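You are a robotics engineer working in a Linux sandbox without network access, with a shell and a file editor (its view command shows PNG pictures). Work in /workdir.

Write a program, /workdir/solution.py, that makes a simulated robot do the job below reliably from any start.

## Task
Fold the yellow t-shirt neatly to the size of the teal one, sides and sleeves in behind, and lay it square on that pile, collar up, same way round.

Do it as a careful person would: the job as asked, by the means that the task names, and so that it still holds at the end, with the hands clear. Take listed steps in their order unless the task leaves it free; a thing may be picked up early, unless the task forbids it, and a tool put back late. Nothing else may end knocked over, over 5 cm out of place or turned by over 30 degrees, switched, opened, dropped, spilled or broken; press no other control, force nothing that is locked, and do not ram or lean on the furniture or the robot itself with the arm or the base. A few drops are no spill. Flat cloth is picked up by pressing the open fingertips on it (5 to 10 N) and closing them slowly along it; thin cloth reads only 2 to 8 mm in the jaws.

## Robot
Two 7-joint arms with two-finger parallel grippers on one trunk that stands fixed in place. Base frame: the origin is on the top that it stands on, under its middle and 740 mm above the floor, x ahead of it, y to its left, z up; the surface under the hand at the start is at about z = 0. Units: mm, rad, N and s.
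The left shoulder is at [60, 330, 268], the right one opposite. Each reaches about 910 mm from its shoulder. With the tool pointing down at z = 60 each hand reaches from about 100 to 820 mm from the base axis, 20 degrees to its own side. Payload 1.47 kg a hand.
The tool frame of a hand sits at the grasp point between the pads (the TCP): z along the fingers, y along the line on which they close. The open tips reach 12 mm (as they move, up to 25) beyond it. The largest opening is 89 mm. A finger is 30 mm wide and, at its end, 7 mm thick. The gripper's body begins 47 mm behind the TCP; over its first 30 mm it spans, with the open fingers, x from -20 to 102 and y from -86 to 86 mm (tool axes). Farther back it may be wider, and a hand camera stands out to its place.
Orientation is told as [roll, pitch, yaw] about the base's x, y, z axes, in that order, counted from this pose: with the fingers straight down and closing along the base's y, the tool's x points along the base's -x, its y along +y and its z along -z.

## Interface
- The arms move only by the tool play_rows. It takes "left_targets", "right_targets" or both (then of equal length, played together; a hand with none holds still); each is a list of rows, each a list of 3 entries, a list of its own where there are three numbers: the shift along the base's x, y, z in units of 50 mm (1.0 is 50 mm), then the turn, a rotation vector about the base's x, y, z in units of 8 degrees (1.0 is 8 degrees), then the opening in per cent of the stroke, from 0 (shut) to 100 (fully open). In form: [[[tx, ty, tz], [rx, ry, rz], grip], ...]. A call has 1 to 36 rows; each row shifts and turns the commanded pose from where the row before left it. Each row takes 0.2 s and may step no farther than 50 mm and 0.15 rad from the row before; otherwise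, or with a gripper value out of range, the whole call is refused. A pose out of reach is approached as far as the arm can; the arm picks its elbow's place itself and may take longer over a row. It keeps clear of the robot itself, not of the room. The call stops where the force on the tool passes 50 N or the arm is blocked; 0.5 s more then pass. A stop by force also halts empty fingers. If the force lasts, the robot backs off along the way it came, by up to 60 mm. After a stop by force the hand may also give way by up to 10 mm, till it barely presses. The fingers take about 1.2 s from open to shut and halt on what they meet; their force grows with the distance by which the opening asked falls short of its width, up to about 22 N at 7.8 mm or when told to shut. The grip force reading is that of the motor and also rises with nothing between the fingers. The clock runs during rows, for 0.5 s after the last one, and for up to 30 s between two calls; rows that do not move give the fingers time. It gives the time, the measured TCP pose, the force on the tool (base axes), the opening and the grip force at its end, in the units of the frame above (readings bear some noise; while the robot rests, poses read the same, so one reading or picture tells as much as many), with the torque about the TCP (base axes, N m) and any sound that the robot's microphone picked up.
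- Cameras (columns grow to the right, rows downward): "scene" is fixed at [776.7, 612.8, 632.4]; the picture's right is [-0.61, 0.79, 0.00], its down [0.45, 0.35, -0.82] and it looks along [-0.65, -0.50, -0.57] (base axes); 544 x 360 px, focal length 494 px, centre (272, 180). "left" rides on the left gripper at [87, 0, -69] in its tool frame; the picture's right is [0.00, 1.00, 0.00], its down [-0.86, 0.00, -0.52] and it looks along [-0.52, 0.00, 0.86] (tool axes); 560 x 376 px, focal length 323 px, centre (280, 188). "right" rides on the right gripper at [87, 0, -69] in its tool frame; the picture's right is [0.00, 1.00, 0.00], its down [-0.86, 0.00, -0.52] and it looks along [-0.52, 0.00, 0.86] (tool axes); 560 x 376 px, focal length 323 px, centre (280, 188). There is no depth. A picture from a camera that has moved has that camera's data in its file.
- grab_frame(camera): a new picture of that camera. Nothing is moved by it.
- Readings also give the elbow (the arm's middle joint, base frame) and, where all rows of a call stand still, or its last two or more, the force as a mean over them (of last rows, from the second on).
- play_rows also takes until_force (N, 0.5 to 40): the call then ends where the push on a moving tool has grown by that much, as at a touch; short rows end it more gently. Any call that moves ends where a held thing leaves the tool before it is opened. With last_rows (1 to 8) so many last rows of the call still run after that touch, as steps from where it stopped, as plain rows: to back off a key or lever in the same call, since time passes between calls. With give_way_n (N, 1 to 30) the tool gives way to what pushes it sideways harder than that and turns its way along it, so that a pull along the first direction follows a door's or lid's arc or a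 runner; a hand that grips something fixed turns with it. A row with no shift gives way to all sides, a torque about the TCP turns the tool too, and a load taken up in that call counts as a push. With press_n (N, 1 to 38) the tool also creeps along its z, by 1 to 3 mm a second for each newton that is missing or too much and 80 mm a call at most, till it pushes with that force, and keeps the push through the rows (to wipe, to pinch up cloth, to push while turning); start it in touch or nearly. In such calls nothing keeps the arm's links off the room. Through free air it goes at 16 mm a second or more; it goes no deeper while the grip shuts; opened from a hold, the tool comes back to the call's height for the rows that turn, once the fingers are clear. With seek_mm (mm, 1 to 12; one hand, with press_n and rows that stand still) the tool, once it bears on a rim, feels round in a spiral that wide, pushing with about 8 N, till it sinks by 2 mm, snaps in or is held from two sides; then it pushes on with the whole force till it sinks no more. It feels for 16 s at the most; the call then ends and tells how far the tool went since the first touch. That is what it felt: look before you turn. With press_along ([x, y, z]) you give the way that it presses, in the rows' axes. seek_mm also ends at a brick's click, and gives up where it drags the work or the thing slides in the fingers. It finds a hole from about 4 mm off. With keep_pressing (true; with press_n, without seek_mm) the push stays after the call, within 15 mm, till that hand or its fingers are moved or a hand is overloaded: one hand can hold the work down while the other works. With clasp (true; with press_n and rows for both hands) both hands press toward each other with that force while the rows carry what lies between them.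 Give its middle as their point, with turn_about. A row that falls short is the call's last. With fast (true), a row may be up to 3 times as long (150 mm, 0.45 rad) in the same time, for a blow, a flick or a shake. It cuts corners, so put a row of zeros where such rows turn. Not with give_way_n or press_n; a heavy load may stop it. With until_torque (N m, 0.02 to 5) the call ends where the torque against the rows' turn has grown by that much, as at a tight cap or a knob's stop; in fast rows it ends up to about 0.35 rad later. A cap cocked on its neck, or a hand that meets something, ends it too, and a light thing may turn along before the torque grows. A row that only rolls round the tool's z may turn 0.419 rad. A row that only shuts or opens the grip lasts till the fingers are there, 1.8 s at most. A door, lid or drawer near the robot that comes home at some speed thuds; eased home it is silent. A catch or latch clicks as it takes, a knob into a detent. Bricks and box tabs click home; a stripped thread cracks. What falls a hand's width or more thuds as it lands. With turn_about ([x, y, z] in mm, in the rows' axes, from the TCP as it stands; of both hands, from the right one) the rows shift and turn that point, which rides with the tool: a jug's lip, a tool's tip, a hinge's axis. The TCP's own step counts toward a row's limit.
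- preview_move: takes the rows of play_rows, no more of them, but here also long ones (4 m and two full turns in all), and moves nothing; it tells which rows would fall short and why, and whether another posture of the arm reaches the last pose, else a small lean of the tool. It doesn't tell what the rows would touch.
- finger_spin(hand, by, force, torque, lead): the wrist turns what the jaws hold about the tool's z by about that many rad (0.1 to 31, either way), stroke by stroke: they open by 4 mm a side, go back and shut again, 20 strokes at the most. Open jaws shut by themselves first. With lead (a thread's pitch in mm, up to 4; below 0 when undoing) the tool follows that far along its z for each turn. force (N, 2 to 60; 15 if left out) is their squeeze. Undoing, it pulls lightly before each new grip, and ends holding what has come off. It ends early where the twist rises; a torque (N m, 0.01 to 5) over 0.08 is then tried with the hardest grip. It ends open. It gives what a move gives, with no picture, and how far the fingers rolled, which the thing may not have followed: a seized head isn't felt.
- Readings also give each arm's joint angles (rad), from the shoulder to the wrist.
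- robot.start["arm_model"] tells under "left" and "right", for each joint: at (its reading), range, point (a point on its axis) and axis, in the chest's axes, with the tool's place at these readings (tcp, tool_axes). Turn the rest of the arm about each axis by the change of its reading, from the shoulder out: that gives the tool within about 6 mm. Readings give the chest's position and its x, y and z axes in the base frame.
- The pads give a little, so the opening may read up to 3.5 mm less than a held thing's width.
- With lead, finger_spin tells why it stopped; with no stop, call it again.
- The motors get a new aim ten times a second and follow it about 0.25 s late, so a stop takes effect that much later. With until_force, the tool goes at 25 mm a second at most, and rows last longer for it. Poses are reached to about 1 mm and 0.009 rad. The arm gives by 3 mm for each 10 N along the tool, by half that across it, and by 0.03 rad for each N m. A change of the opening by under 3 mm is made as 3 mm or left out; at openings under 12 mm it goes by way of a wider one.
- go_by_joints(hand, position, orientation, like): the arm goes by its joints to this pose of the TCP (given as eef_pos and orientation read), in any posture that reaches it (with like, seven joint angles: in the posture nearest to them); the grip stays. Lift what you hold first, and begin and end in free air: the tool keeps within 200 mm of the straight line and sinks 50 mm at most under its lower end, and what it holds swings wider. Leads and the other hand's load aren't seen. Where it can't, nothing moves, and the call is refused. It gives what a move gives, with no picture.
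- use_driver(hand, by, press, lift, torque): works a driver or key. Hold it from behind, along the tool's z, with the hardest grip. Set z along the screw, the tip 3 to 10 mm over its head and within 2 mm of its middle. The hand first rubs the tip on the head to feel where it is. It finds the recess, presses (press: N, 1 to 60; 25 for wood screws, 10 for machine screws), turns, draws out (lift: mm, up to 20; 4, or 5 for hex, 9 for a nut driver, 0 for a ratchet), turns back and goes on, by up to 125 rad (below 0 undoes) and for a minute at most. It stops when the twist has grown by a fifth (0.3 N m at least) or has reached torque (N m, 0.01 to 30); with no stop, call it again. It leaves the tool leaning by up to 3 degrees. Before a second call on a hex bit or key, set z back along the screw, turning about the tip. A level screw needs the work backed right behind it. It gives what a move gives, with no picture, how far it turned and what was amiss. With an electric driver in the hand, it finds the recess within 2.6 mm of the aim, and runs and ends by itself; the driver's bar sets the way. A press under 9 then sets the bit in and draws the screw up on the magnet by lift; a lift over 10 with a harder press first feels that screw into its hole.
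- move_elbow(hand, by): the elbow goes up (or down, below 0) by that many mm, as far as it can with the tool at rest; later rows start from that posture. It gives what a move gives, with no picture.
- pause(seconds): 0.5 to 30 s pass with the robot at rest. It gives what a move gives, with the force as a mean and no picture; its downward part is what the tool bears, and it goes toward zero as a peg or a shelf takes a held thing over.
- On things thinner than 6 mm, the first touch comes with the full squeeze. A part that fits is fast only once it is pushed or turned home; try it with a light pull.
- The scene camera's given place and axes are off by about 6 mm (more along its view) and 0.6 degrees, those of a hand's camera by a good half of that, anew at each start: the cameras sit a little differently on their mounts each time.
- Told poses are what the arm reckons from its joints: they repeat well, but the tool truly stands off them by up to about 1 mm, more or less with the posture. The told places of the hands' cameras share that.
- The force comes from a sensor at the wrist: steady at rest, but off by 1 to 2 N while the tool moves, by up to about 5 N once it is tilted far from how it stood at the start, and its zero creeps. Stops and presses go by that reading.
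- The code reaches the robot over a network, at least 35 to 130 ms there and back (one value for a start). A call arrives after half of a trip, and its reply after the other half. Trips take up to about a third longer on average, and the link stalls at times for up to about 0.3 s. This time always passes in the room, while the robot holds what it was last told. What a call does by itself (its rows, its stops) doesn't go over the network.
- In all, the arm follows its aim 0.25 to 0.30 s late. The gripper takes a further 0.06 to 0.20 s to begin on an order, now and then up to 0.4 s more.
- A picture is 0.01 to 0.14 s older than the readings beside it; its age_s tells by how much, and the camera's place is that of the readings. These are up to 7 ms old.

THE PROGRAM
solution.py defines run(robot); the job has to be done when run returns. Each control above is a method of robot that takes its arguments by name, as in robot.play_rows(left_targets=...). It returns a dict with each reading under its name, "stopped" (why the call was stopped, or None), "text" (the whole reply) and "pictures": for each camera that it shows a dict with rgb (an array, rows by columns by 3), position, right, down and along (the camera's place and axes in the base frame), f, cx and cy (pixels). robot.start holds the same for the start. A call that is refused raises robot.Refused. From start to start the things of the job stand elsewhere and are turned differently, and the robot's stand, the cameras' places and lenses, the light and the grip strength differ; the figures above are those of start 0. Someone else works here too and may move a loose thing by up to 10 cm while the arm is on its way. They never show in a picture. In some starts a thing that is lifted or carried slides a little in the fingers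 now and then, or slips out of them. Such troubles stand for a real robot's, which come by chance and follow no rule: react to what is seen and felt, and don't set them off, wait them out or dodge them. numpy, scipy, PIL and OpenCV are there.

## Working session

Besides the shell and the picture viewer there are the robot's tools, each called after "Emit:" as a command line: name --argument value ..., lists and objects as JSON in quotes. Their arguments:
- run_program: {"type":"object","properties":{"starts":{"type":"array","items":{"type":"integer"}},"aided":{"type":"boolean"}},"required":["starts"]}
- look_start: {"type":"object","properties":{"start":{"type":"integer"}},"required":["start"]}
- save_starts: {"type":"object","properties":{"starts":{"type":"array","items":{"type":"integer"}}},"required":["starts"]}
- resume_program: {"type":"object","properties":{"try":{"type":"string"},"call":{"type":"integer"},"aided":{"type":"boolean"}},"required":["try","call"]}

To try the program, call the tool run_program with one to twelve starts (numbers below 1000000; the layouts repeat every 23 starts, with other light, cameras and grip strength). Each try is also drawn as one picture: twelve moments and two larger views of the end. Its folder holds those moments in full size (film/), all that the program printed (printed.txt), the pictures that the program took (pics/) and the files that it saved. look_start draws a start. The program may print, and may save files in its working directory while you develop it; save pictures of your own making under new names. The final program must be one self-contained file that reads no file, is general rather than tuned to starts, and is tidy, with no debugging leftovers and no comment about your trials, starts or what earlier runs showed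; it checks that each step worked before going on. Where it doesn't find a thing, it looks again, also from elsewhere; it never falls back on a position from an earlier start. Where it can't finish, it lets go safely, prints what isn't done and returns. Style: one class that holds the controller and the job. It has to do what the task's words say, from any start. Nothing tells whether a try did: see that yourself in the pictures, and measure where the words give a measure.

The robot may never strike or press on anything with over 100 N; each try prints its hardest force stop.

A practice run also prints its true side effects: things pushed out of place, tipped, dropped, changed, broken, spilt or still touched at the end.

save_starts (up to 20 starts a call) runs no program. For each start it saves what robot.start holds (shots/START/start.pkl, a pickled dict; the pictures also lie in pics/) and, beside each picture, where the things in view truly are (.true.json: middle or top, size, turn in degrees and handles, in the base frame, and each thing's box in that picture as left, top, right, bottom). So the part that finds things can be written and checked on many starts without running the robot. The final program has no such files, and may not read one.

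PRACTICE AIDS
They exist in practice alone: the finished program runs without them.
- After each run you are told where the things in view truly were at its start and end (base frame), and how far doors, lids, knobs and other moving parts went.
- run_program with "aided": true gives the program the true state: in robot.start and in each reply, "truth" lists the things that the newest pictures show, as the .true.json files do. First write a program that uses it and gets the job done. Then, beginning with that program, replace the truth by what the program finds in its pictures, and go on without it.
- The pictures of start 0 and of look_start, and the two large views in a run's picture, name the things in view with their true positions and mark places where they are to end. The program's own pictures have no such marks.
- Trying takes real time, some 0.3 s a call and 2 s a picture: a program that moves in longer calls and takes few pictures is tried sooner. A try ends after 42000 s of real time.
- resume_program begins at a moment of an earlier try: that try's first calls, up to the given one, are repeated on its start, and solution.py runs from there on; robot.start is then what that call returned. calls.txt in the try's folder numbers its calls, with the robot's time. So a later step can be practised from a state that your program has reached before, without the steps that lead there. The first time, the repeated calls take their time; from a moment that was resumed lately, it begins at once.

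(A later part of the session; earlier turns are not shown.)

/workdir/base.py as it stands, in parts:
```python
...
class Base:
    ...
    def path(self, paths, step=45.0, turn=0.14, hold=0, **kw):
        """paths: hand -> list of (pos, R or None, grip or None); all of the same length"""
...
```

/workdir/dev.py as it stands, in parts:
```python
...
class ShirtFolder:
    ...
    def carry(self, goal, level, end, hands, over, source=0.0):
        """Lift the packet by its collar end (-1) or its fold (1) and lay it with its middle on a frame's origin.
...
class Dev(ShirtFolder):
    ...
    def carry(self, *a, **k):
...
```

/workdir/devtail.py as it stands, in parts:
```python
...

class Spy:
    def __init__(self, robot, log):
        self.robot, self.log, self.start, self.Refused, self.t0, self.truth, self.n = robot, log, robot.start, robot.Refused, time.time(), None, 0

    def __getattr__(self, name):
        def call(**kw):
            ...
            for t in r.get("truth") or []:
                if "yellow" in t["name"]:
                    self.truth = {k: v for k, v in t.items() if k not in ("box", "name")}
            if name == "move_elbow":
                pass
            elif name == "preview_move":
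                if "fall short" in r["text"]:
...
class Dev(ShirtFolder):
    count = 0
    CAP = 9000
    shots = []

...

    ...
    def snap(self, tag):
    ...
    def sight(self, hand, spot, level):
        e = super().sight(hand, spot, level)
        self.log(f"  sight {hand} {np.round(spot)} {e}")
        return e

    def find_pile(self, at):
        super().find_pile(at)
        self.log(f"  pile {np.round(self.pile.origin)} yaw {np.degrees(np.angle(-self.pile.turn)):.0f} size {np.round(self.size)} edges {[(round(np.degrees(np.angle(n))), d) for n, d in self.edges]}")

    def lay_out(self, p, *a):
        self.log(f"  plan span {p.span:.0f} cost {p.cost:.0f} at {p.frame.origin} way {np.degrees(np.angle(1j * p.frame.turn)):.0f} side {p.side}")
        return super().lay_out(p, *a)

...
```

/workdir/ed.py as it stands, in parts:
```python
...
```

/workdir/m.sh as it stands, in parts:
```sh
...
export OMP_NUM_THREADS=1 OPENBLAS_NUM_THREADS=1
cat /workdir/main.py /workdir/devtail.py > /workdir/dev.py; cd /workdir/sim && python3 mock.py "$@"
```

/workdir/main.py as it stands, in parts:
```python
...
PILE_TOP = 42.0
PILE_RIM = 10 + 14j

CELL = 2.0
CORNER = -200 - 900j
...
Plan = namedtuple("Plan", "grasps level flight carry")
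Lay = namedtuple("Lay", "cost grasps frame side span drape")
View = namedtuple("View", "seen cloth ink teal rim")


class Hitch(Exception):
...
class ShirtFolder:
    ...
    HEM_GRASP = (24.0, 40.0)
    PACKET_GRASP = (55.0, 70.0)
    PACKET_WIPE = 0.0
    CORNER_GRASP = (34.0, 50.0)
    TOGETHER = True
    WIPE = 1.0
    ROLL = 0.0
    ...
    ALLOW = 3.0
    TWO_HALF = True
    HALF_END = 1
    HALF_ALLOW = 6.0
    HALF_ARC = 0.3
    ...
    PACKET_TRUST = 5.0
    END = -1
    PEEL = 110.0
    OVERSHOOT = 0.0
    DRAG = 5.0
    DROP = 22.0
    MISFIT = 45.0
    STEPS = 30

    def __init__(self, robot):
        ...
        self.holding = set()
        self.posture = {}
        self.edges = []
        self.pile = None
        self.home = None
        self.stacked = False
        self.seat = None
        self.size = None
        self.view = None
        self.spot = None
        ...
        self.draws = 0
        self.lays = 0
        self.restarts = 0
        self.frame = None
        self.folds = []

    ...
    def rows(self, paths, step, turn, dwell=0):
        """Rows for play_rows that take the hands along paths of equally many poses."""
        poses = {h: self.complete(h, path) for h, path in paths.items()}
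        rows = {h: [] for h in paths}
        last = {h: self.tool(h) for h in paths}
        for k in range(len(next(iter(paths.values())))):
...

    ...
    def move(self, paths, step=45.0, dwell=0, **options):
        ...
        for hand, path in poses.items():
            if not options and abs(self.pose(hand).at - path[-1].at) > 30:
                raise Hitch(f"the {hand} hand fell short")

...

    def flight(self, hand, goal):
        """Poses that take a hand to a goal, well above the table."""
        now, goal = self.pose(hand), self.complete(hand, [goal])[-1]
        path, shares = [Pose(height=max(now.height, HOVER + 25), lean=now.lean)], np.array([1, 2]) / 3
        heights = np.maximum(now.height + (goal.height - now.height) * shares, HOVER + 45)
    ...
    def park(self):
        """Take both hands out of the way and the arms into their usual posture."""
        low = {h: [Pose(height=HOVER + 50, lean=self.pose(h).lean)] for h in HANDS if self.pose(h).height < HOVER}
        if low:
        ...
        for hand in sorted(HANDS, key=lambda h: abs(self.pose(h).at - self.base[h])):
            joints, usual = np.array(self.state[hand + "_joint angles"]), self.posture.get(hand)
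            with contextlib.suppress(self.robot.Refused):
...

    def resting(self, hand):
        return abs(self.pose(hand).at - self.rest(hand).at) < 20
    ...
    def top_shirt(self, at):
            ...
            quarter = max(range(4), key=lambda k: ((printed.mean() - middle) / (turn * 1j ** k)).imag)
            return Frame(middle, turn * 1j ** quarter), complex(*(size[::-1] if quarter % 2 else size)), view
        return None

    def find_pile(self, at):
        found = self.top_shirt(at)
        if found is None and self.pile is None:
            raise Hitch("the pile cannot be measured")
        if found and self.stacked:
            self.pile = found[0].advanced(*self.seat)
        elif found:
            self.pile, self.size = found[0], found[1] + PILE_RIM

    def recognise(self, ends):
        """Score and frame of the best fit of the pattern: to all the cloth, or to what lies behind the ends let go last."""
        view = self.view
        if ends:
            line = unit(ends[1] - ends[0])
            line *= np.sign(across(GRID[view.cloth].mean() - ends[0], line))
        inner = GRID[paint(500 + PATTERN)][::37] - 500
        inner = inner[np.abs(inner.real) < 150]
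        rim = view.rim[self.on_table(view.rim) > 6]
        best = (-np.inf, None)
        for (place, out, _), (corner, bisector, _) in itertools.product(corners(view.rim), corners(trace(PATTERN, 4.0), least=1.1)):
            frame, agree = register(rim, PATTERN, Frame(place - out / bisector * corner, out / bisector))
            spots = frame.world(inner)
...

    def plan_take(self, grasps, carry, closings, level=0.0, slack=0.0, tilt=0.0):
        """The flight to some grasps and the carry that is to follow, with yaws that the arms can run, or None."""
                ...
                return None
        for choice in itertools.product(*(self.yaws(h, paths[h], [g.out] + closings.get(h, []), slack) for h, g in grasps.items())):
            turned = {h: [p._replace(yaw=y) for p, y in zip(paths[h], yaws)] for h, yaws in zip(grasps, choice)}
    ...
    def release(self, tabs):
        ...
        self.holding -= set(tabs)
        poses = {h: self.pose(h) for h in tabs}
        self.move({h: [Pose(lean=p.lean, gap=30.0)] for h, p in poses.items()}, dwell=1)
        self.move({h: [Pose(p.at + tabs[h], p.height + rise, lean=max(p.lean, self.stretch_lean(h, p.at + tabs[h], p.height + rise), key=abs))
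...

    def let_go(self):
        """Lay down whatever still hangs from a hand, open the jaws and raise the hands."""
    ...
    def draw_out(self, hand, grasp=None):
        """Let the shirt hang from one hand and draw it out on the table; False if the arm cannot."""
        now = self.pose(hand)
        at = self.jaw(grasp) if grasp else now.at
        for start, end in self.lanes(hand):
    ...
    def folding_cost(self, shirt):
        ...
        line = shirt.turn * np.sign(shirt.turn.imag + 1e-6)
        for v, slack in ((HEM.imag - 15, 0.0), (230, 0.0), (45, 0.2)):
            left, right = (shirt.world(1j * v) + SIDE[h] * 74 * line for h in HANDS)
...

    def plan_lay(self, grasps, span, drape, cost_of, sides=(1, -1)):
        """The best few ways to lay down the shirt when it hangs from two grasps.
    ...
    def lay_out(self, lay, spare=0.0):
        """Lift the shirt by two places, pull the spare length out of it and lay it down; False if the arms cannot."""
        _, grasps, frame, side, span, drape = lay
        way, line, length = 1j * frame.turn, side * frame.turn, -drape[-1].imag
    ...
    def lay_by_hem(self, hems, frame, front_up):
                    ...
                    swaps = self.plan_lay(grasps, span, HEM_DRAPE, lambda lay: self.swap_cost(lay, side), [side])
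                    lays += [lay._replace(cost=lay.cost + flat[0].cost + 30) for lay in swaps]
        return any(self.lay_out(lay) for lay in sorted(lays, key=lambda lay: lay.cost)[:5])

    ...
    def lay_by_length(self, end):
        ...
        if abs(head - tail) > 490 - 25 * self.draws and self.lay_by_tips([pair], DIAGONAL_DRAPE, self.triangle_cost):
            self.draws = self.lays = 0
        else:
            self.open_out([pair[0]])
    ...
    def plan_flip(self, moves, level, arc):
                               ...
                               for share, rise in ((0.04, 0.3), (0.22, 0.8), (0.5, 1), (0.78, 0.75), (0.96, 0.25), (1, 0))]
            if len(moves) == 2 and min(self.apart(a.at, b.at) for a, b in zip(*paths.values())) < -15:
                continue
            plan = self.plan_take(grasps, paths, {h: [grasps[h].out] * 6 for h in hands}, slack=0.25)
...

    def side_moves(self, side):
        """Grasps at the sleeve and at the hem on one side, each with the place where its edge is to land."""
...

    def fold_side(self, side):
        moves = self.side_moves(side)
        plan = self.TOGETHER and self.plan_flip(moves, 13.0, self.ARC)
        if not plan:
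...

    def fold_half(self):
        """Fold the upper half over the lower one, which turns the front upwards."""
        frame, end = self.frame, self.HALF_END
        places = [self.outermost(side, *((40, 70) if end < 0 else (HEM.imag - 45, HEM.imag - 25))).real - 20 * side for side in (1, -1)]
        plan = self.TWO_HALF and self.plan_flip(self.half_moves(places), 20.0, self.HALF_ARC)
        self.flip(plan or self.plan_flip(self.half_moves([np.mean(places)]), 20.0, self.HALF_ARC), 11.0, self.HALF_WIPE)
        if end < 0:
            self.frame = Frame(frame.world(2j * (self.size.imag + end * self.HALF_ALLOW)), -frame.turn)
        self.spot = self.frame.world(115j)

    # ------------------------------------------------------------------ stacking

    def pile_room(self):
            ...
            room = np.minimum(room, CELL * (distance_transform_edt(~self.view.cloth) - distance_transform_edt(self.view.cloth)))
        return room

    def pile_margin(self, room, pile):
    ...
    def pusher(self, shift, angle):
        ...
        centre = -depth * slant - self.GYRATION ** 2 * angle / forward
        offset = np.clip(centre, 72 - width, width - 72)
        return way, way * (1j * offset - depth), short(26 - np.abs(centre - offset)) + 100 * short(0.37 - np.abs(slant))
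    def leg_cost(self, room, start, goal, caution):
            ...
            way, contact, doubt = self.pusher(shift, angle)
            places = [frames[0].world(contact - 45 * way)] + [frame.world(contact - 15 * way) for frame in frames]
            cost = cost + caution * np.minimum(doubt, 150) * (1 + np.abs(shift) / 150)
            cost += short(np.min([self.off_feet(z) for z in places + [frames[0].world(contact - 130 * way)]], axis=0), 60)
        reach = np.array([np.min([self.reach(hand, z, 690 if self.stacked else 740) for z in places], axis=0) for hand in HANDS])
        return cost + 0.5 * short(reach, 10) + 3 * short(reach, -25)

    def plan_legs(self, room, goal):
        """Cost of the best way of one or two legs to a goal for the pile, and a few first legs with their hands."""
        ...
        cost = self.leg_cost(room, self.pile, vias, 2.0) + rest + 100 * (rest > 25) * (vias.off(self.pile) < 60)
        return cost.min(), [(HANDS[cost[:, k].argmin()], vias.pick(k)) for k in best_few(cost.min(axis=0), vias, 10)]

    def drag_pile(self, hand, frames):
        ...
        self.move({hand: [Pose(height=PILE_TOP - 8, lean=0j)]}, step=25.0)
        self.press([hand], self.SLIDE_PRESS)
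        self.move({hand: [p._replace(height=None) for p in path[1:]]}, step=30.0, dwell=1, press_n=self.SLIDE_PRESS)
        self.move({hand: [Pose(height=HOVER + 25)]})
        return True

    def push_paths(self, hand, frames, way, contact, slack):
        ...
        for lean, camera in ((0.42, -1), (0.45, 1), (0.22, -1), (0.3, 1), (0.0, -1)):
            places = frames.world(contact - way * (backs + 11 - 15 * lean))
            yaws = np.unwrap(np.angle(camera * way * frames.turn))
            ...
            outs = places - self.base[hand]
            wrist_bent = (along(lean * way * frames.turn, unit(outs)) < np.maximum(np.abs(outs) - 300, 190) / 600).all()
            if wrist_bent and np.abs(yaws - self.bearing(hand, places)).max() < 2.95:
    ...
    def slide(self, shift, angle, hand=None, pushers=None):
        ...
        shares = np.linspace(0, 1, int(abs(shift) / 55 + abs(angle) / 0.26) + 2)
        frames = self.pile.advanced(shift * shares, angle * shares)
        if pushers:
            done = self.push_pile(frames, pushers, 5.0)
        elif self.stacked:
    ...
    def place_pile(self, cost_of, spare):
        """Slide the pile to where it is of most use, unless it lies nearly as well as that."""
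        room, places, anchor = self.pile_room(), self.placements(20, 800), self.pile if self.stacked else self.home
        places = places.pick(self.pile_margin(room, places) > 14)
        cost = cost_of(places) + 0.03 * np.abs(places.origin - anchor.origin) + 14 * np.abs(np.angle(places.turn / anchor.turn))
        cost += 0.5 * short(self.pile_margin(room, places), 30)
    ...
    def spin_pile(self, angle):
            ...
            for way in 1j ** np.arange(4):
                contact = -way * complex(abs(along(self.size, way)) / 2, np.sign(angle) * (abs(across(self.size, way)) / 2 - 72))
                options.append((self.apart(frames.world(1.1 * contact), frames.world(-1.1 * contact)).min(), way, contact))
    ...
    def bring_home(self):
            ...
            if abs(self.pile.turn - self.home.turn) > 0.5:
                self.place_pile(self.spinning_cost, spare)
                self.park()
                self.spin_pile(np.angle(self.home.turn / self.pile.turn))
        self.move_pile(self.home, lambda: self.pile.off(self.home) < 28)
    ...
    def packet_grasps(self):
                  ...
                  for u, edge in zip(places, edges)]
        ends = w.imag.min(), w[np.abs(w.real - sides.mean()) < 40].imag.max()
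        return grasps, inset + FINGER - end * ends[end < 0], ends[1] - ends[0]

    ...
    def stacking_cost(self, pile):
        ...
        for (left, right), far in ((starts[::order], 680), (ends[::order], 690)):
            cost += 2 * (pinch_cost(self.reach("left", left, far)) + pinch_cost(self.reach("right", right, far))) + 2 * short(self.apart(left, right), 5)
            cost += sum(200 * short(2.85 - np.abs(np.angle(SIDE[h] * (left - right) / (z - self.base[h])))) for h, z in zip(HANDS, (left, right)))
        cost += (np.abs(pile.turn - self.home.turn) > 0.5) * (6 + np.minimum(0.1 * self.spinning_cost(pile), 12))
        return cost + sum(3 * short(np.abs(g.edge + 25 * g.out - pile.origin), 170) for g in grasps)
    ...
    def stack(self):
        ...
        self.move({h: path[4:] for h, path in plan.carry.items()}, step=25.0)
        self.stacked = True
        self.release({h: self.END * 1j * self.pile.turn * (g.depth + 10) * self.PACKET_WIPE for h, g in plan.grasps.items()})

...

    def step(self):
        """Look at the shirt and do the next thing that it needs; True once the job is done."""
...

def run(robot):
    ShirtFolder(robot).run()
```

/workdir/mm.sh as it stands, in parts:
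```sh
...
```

```bash
cd /workdir; python3 - <<'E'
from ed import Ed
e=Ed()
e.sub("PILE_RIM = 10 + 14j\n", "PILE_RIM = 10 + 14j\nPOSTURE = [-0.87, -0.58, 0.0, 2.29, 0.0, 1.43, 0.0]\n")
e.sub("        self.posture = {}\n", "")
e.sub("        self.stacked = False\n        self.seat = None\n", "        self.touched = False\n        self.stacked = False\n        self.seat = None\n")
e.sub("        self.restarts = 0\n        self.frame = None\n", "        self.swaps = 0\n        self.restarts = 0\n        self.hitches = 0\n        self.refolds = 0\n        self.unfit = []\n        self.frame = None\n")
# moving
e.sub('''        poses = {h: self.complete(h, path) for h, path in paths.items()}
        if not self.play(''','''        poses = {h: self.complete(h, path) for h, path in paths.items()}
        self.touched |= any(self.off_pile(pose.at) < 200 for hand in self.holding & set(poses) for pose in poses[hand])
        if not self.play(''')
e.sub('''            if not options and abs(self.pose(hand).at - path[-1].at) > 30:''',
'''            now = self.pose(hand)
            if not options and np.hypot(abs(now.at - path[-1].at), now.height - path[-1].height) > 30:''')
e.sub('''    def flight(self, hand, goal):''','''    def raised(self, hand, height, shift=0j):
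        """The pose of a hand at another height, leaning no less than the reach demands."""
        now = self.pose(hand)
        return Pose(now.at + shift, height, lean=max(now.lean, self.stretch_lean(hand, now.at + shift, height), key=abs))

    def flight(self, hand, goal):''')
e.sub("[Pose(height=max(now.height, HOVER + 25), lean=now.lean)]", "[self.raised(hand, max(now.height, HOVER + 25))]")
e.sub("[Pose(height=HOVER + 50, lean=self.pose(h).lean)]", "[self.raised(h, HOVER + 50)]")
e.block('''            joints, usual = np.array(''','''    def resting(''','''            if not self.resting(hand) or np.abs(np.subtract(self.state[hand + "_joint angles"], POSTURE)).max() > 0.3:
                place, turn = self.tool_at(self.rest(hand))
                with contextlib.suppress(self.robot.Refused):
                    self.state = self.robot.go_by_joints(hand=hand, position=place.tolist(), like=POSTURE,
                                                         orientation=Rotation.from_matrix(turn @ DOWN).as_euler("xyz").tolist())

''')
e.block('''        poses = {h: self.pose(h) for h in tabs}
''','''    def let_go(''','''        self.move({h: [Pose(lean=self.pose(h).lean, gap=30.0)] for h in tabs}, dwell=1)
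        self.move({h: [self.raised(h, self.pose(h).height + rise, tab) for rise in (3, HOVER)] for h, tab in tabs.items()}, step=30.0)

''')
# pile finding
e.block('''    def find_pile(self, at):''','''    def recognise(''','''    def find_pile(self, at):
        """Measure the pile; while part of it is covered, it is taken to be where it was."""
        top = self.top_shirt(at)
        if top is None and self.pile is None:
            raise Hitch("the pile cannot be measured")
        if top and self.stacked:
            self.pile = top.frame.advanced(*self.seat)
        elif top and self.pile is None:
            self.pile, self.home, self.size = top.frame, top.frame, top.size + PILE_RIM
        elif top and abs(top.size + PILE_RIM - self.size) < 16:
            self.pile = top.frame

    def track_pile(self):
        """Measure the pile again; if someone else has moved it, its place has moved with it."""
        before = self.pile
        self.find_pile(before.origin)
        if not self.touched and self.pile.off(before) > 15:
            self.home = Frame(self.home.origin + self.pile.origin - before.origin, self.home.turn * self.pile.turn / before.turn)
        self.touched = False

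''')
e.sub('''View = namedtuple("View", "seen cloth ink teal rim")\n''','''View = namedtuple("View", "seen cloth ink teal rim")\nTop = namedtuple("Top", "frame size rim printed")\n''')
e.sub("return Frame(middle, turn * 1j ** quarter), complex(*(size[::-1] if quarter % 2 else size)), view",
      "return Top(Frame(middle, turn * 1j ** quarter), complex(*(size[::-1] if quarter % 2 else size)), rim, printed)")
# taking: level from the inner finger
e.block('''    def plan_take(''','''        for choice in itertools.product(*(self.yaws(''','''    def footing(self, grasp):
        """The height of what the fingers press on for a grasp, or None if they would hit the pile's edge."""
        inner, outer = (self.off_pile(grasp.edge + grasp.out * (reach - grasp.depth + np.array([15j, -15j])))
                        for reach in (-FINGER / 2, grasp.gap + 1.5 * FINGER))
        return PILE_TOP if inner.max() < -14 else 0.0 if min(inner.min(), outer.min()) > 2 else None

    def plan_take(self, grasps, carry, closings, slack=0.0, tilt=0.0):
        """The flight to some grasps and the carry that is to follow, with yaws that the arms can run, or None."""
        level, *others = {self.footing(grasp) for grasp in grasps.values()}
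        if level is None or others:
            return None
        paths = {h: [Pose(g.edge + g.out * (g.gap / 2 + FINGER / 2 - g.depth), level, lean=-g.out * tilt if tilt else None, gap=g.gap)] + carry.get(h, [])
                 for h, g in grasps.items()}
''')
# folding cost
e.block('''        for v, slack in ((HEM.imag - 15''','''    def plan_lay(''','''        for v, slack, margin in ((HEM.imag - 15, 0.0, self.pinchable), (230, 0.0, self.reach), (45, 0.2, self.reach)):
            left, right = (shirt.world(1j * v) + SIDE[h] * 74 * line for h in HANDS)
            cost += self.abreast_cost(left, right, slack) + sum(2 * short(margin(h, z), 12) for h, z in zip(HANDS, (left, right)))
        cost += sum(60 * (shirt.off(frame) < 40) for frame in self.unfit)
        return cost + self.PARITY * short(1.5 - np.abs(np.angle(-shirt.turn / self.home.turn)))

''')
e.sub("    MISFIT = 45.0\n", "    PARITY = 40.0\n    MISFIT = 45.0\n    FLAW = 22.0\n    REFOLDS = 2\n")
e.sub('''                    lays += [lay._replace(cost=lay.cost + flat[0].cost + 30) for lay in swaps]
        return any(self.lay_out(lay) for lay in sorted(lays, key=lambda lay: lay.cost)[:5])''',
'''                    lays += [lay._replace(cost=lay.cost + flat[0].cost + 10 + 120 * self.swaps, swap=True) for lay in swaps]
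        for lay in sorted(lays, key=lambda lay: lay.cost)[:6]:
            if self.lay_out(lay):
                self.swaps += lay.swap
                return True
        return False''')
e.sub('''Lay = namedtuple("Lay", "cost grasps frame side span drape")''','''Lay = namedtuple("Lay", "cost grasps frame side span drape swap", defaults=[False])''')
e.sub("_, grasps, frame, side, span, drape = lay", "_, grasps, frame, side, span, drape, _ = lay")
e.sub("            self.draws = self.lays = 0\n", "            self.draws = self.lays = self.swaps = 0\n")
e.sub("            self.lays = 0\n            self.open_out(", "            self.lays = self.swaps = 0\n            self.open_out(")
# folding
e.sub('''            if len(moves) == 2 and min(self.apart(a.at, b.at) for a, b in zip(*paths.values())) < -15:
                continue''','''            if len(moves) == 2 and min(self.apart(a.at, b.at) for a, b in zip(*paths.values())) < -15 or \\
                    max(abs(self.jaw(grasp) - self.base[h]) for h, grasp in grasps.items()) > 770:
                continue''')
e.block('''    def side_moves(self, side):''','''    def fold_side(''','''    def edge_grasp(self, edge, out, sizes):
        """A grasp at a place on the shirt's rim, deeper after each miss."""
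        return Grasp(self.frame.world(edge), out * self.frame.turn, *(size + 5 * self.hitches for size in sizes))

    def side_moves(self, side):
        """Grasps at the sleeve and at the hem on one side, each with the place where its edge is to land."""
        crease, moves = side * (self.size.real / 2 + self.ALLOW), []
        for low, high, extra in ((105, 135, 8), (HEM.imag - 38, HEM.imag - 30, 0)):
            edge = self.outermost(side, low, high)
            edge -= side * min(short(self.on_table(self.frame.world(edge)), 24) * 1.5, side * edge.real - 150) * (side * edge.real > 150)
            moves.append((self.edge_grasp(edge, side, np.add(self.SIDE_GRASP, extra)), self.frame.world(2 * crease - edge.conjugate())))
        return moves

    def half_moves(self, places):
        """Grasps at the hem, at the given places across it, that fold the shirt to the pile's length."""
        w, crease = self.frame.local(self.view.rim), self.size.imag + self.HALF_ALLOW
        edges = [u + 1j * w[np.abs(w.real - u) < 8].imag.max() for u in places]
        return [(self.edge_grasp(edge, 1j, self.HEM_GRASP), self.frame.world(edge.conjugate() + 2j * crease)) for edge in edges]

    def foldable(self):
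        """Whether both sleeves lie outside the body and two hands can make all the folds where the shirt lies."""
        if min(side * self.outermost(side, 105, 190).real for side in (1, -1)) < 180 - 5 * self.lays or \\
                any(self.frame.off(frame) < 15 for frame in self.unfit):
            return False
        flips = [self.side_moves(1), self.side_moves(-1), self.half_moves(np.array([1, -1]) * (self.size.real / 2 - 20))]
        if all(self.plan_flip(moves, 13.0, self.ARC) for moves in flips):
            return True
        self.unfit.append(self.frame)
        return False

''')
e.block('''    def fold_half(self):''','''    # ------------------------------------------------------------------ stacking''','''    def fold_half(self):
        """Fold the lower half over the upper one."""
        sides = np.array([self.outermost(side, HEM.imag - 45, HEM.imag - 25).real for side in (1, -1)])
        plans = (self.plan_flip(self.half_moves(sides - np.array([inset, -inset])), 20.0, self.HALF_ARC) for inset in (20, 14, 26))
        self.flip(next(filter(None, plans), None), 11.0, self.HALF_WIPE)
        self.spot = self.frame.world(115j)

''')
e.sub("    TWO_HALF = True\n    HALF_END = 1\n", "")
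e.sub("    TOGETHER = True\n", "")
e.sub("plan = self.TOGETHER and self.plan_flip(moves, 13.0, self.ARC)", "plan = self.plan_flip(moves, 13.0, self.ARC)")
# pushing
e.sub("offset = np.clip(centre, 72 - width, width - 72)", "offset = np.clip(centre, 80 - width, width - 80)")
e.sub('''            places = [frames[0].world(contact - 45 * way)] + [frame.world(contact - 15 * way) for frame in frames]
            cost = cost + caution * np.minimum(doubt, 150) * (1 + np.abs(shift) / 150)
            cost += short(np.min([self.off_feet(z) for z in places + [frames[0].world(contact - 130 * way)]], axis=0), 60)
        reach = np.array([np.min([self.reach(hand, z, 690 if self.stacked else 740) for z in places], axis=0) for hand in HANDS])
        return cost + 0.5 * short(reach, 10) + 3 * short(reach, -25)''',
'''            places = [frames[0].world(contact - 45 * way)] + [frame.world(contact - 15 * way) for frame in frames]
            wrists = [frame.world(contact - 130 * way) for frame in frames]
            cost = cost + caution * np.minimum(doubt, 150) * (1 + np.abs(shift) / 150)
            cost += short(np.min([self.off_feet(z) for z in places + wrists], axis=0), 60)
            cost = cost + [0.15 * short(np.min([self.reach(hand, z) for z in wrists], axis=0)) for hand in HANDS]
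        reach = np.array([np.min([self.reach(hand, z, 720 if self.stacked else 740) for z in places], axis=0) for hand in HANDS])
        return cost + 0.5 * short(reach, 10) + 3 * short(reach, -25)''')
e.sub('''        return cost.min(), [(HANDS[cost[:, k].argmin()], vias.pick(k)) for k in best_few(cost.min(axis=0), vias, 10)]''',
'''        legs = sorted((cost[h, k], h, k) for h in range(2) for k in best_few(cost[h], vias, 8))
        return cost.min(), [(HANDS[h], vias.pick(k)) for _, h, k in legs[:12]]''')
e.sub('''        self.press([hand], self.SLIDE_PRESS)
''','''        self.press([hand], self.SLIDE_PRESS)
        if self.pose(hand).height < PILE_TOP / 3:
            raise Hitch("the pile is not where it was")
''')
e.sub("(backs + 11 - 15 * lean)", "(backs + 14 - 42 * lean)")
e.sub("np.maximum(np.abs(outs) - 300, 190) / 600).all()", "(np.abs(outs) - 190) / 270).all()")
e.sub("done = self.push_pile(frames, pushers, 5.0)", "done = self.push_pile(frames, pushers, 3.0)")
e.sub("(abs(across(self.size, way)) / 2 - 72))", "(abs(across(self.size, way)) / 2 - 95))")
e.sub('''        frames = self.pile.advanced(shift * shares, angle * shares)
        if pushers:''','''        frames, self.touched = self.pile.advanced(shift * shares, angle * shares), True
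        self.park()
        if pushers:''')
e.sub('''                self.place_pile(self.spinning_cost, spare)
                self.park()
''','''                self.place_pile(self.spinning_cost, spare)
''')
e.sub('''        return sum(short(self.reach(h, pile.origin, 690), 120) for h in HANDS) + 2 * short(self.on_table(pile.origin), 135) + \\
            short(self.off_feet(pile.origin), 270)''','''        return sum(short(70 - np.abs(np.abs(pile.origin - base) - 495)) for base in self.base.values()) + \\
            2 * short(self.on_table(pile.origin), 135) + short(self.off_feet(pile.origin), 250)''')
e.sub('''        """Slide the pile to where it is of most use, unless it lies nearly as well as that."""
''','''        """Slide the pile to where it is of most use, unless it lies nearly as well as that."""
        if cost_of(self.pile) <= spare:
            return
''')
e.sub('''            cost += 2 * (pinch_cost(self.reach("left", left, far)) + pinch_cost(self.reach("right", right, far))) + 2 * short(self.apart(left, right), 5)
            cost += sum(200 * short(2.85 - np.abs(np.angle(SIDE[h] * (left - right) / (z - self.base[h])))) for h, z in zip(HANDS, (left, right)))
''','''            cost += 2 * (pinch_cost(self.reach("left", left, far)) + pinch_cost(self.reach("right", right, far))) + self.abreast_cost(left, right)
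''')
e.sub('''        ends = w.imag.min(), w[np.abs(w.real - sides.mean()) < 40].imag.max()
''','''        crease = w[np.abs(w.real - sides.mean()) < 40].imag.max()
        ends = w.imag.min() if self.on_table(frame.origin) > 0 else crease - self.size.imag, crease
''')
e.sub('''        self.stacked = True
        self.release(''','''        self.stacked, self.seat, self.spot = True, None, self.pile.origin
        self.release(''')
e.block('''    def step(self):''','''def run(robot):''','''    def flaw(self, top):
        """By how much the shirt on the pile misses the pile's edges or size, or its print the middle."""
        w, half = xy(self.pile.local(top.rim)), xy(self.size) / 2
        low, high = w.min(axis=0) + half, w.max(axis=0) - half
        printed = self.pile.local(top.printed.mean())
        self.note("pile", low=low, high=high, printed=printed, size=top.size, turn=np.degrees(np.angle(top.frame.turn / self.pile.turn)),
                  fill=paint(top.rim).sum() * CELL ** 2 / top.size.real / top.size.imag, frame=self.pile)
        return max(np.abs([low, high, high - low]).max(), abs(printed.real), 30 - printed.imag)

    def finish(self):
        """Check the shirt on the pile and take the pile back to its place; False if the shirt has to be folded anew."""
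        if self.seat is None:
            top = self.top_shirt(self.pile.origin)
            self.neat = top is not None and self.flaw(top) < self.FLAW
            if top is None or not self.neat and self.refolds < self.REFOLDS:
                self.stacked, self.folds, self.refolds = False, [], self.refolds + 1
                return False
            self.seat = top.frame.motion_to(self.pile)
        else:
            self.find_pile(self.pile.origin)
        self.bring_home()
        return True

    def inspect(self):
        """Look where the pile and the shirt are and which folds the shirt has."""
        if self.spot is None:
            self.survey()
        self.track_pile()
        view = self.look(self.spot, 3.0 + len(self.folds) ** 2 + PILE_TOP * (self.off_pile(self.spot) < 0))
        if view.rim is None:
            self.spot = None
            raise Hitch("the shirt is not where it was")
        self.spot = GRID[view.cloth].mean()
        self.park()
        if self.folds:
            fits = [(*self.match(self.frame, folds), folds) for folds in (self.folds, self.folds[:-1])]
            misfit, self.frame, self.folds = min(fits, key=lambda fit: fit[0])
            self.note("fold", folds=self.folds, misfit=misfit, frame=self.frame, box=np.ptp(xy(self.frame.local(view.rim)), axis=0))
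            if misfit > self.MISFIT or self.hitches > 2:
                self.folds, self.unfit = [], self.unfit + [self.frame] * (self.hitches > 2)

    def step(self):
        """Do the next thing that the shirt needs; True once it is on the pile and the pile in its place."""
        if self.stacked:
            return self.finish()
        self.inspect()
        if not self.folds and self.off_pile(GRID[self.view.cloth]).min() > -25:
            before = self.pile
            self.place_pile(self.parking_cost, 20)
            if self.pile.off(before) > 15:
                self.look(self.spot)
                self.park()
        if not (self.folds or self.spread()):
            return False
        if 0 in self.folds:
            self.stack()
        elif len(self.folds) == 2:
            self.folds.append(0)
            self.fold_half()
        else:
            self.folds.append(-self.folds[0] if self.folds else 1)
            self.fold_side(self.folds[-1])
        return False

    def run(self):
        for _ in range(self.STEPS):
            try:
                done, self.hitches = self.step(), 0
                if done:
                    self.park()
                    print("The yellow shirt lies folded on the pile." if self.neat else "Not done: the yellow shirt is on the pile, but not neatly.")
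                    return
            except Hitch as hitch:
                print(f"Trying again: {hitch}.")
                self.note("hitch " + str(hitch))
                self.hitches += 1
                self.let_go()
        with contextlib.suppress(Hitch):
            if self.pile and not self.stacked:
                self.bring_home()
        self.let_go()
        print("Not done: the pile is not back in its place." if self.stacked else "Not done: the yellow shirt does not lie folded on the pile.")


''')
e.sub("        self.seat = None\n        self.size", "        self.seat = None\n        self.neat = False\n        self.size")
e.sub("    END = -1\n","    END = 1\n")
e.sub("PACKET_GRASP = (55.0, 70.0)","PACKET_GRASP = (45.0, 62.0)")
e.sub("PACKET_WIPE = 0.0","PACKET_WIPE = 0.7")
e.sub("DRAG = 5.0","DRAG = 15.0")
e.save()

d=Ed('/workdir/devtail.py')
d.sub('''            if name == "move_elbow":
                pass
            elif name == "preview_move":''','''            if name == "go_by_joints":
                self.log(f"  #{self.n} [{time.time() - self.t0:.0f}|{r['time']:.1f}] joints {kw['hand']} {np.round(self.q.get(kw['hand'], 0), 1).tolist()} -> {np.round(r[kw['hand'] + '_joint angles'], 1).tolist()} {r['stopped']}")
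            elif name == "preview_move":''')
d.sub("            return r\n        return call", "            self.q = {h: r.get(h + '_joint angles', 0) for h in HANDS} if 'left_joint angles' in r else self.q\n            return r\n        return call")
d.sub("class Spy:\n", "class Spy:\n    q = {}\n\n")
d.sub('''                if "yellow" in t["name"]:
                    self.truth = {k: v for k, v in t.items() if k not in ("box", "name")}''','''                if "yellow" in t["name"]:
                    self.truth = {k: v for k, v in t.items() if k not in ("box", "name")}
                elif "teal" in t["name"]:
                    self.teal = (t["centre"], t["yaw"])''')
d.sub("    q = {}\n", "    q = {}\n    teal = None\n")
d.sub('''size {np.round(self.size)} edges {[(round(np.degrees(np.angle(n))), d) for n, d in self.edges]}")''','''size {np.round(self.size)} true {self.robot.teal}")

    def survey(self):
        super().survey()
        self.log(f"  edges {[(round(np.degrees(np.angle(n))), float(d)) for n, d in self.edges]}")

    def top_shirt(self, at):
        top = super().top_shirt(at)
        if self.stacked:
            self.view = self.shots[-1][0]
            t = self.robot.truth
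            if t and self.robot.teal:
                f = Frame(complex(*self.robot.teal[0][:2]), -np.exp(1j * np.radians(self.robot.teal[1])))
                L = lambda p: complex(np.round(f.local(complex(*p[:2]))))
                self.log("TRUTH corners", [L(p) for p in t["corners"]], "own", [(L(p), p[2]) for p in t["own_corners"]], "neck", L(t["neck"]), t["neck"][2], "top", t["top_z"], "open", t["lies_open"])
        return top

    def take(self, plan, *a):
        errors = super().take(plan, *a)
        self.log("  took", {h: (complex(np.round(errors[h] / g.out)), round(abs(g.edge - self.base[h])), round(float(g.depth))) for h, g in plan.grasps.items()})
        return errors

    def push_pile(self, *a):
        done = super().push_pile(*a)
        self.log('  push', done, list(a[1]), np.round(a[0].origin[[0, -1]]), np.round(np.degrees(np.angle(-a[0].turn[[0, -1]]))))
        if done:
            self.snap("pushed")
        return done''')
d.sub('''        e = super().sight(hand, spot, level)
        self.log(f"  sight {hand} {np.round(spot)} {e}")
        return e''','''        return super().sight(hand, spot, level)''')
d.sub("side {p.side}\")", "side {p.side} swap {p.swap}\")")
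d.sub("CAP = 9000","CAP = 12500")
d.save()
E
grep -n "level=\|plan_take(" main.py | cut -c1-170; ./mm.sh "[21,18]" "" 
```

```text
412:    def picture(self, hand, level=0.0):
460:    def look(self, at, level=3.0, height=500.0):
662:    def plan_take(self, grasps, carry, closings, slack=0.0, tilt=0.0):
792:                plan = self.plan_take({hand: grasp}, {hand: path}, {hand: closings}, slack=9.0)
813:        if not any(self.plan_take({hand: grasp}, {}, {}) and self.draw_out(hand, grasp) for grasp, hand in options[:12]):
895:        plan = self.plan_take(grasps, paths, closings, slack=1.5)
1023:            plan = self.plan_take(grasps, paths, {h: [grasps[h].out] * 6 for h in hands}, slack=0.25)
1311:            plan = self.plan_take(dict(zip(HANDS, pair[::order])), paths, closings, tilt=self.TILT)
21 L21 FAIL t=1183 act=889 prev=162 wall=437 {'off': [7, 0], 'edges': [-403.0, -126.0, 11.0, 263.0], 'neck': [-67, 333], 'top': 38, 'red': 0, 'fill': 0.17} | Not done: the yellow shirt does not lie folded on the pile. | ['201 torn out', 'joints', '940 left: stretched or joint at its end [-0.06, -1.11, -0.01, 3.16, -0.01, 1.04, 1
```

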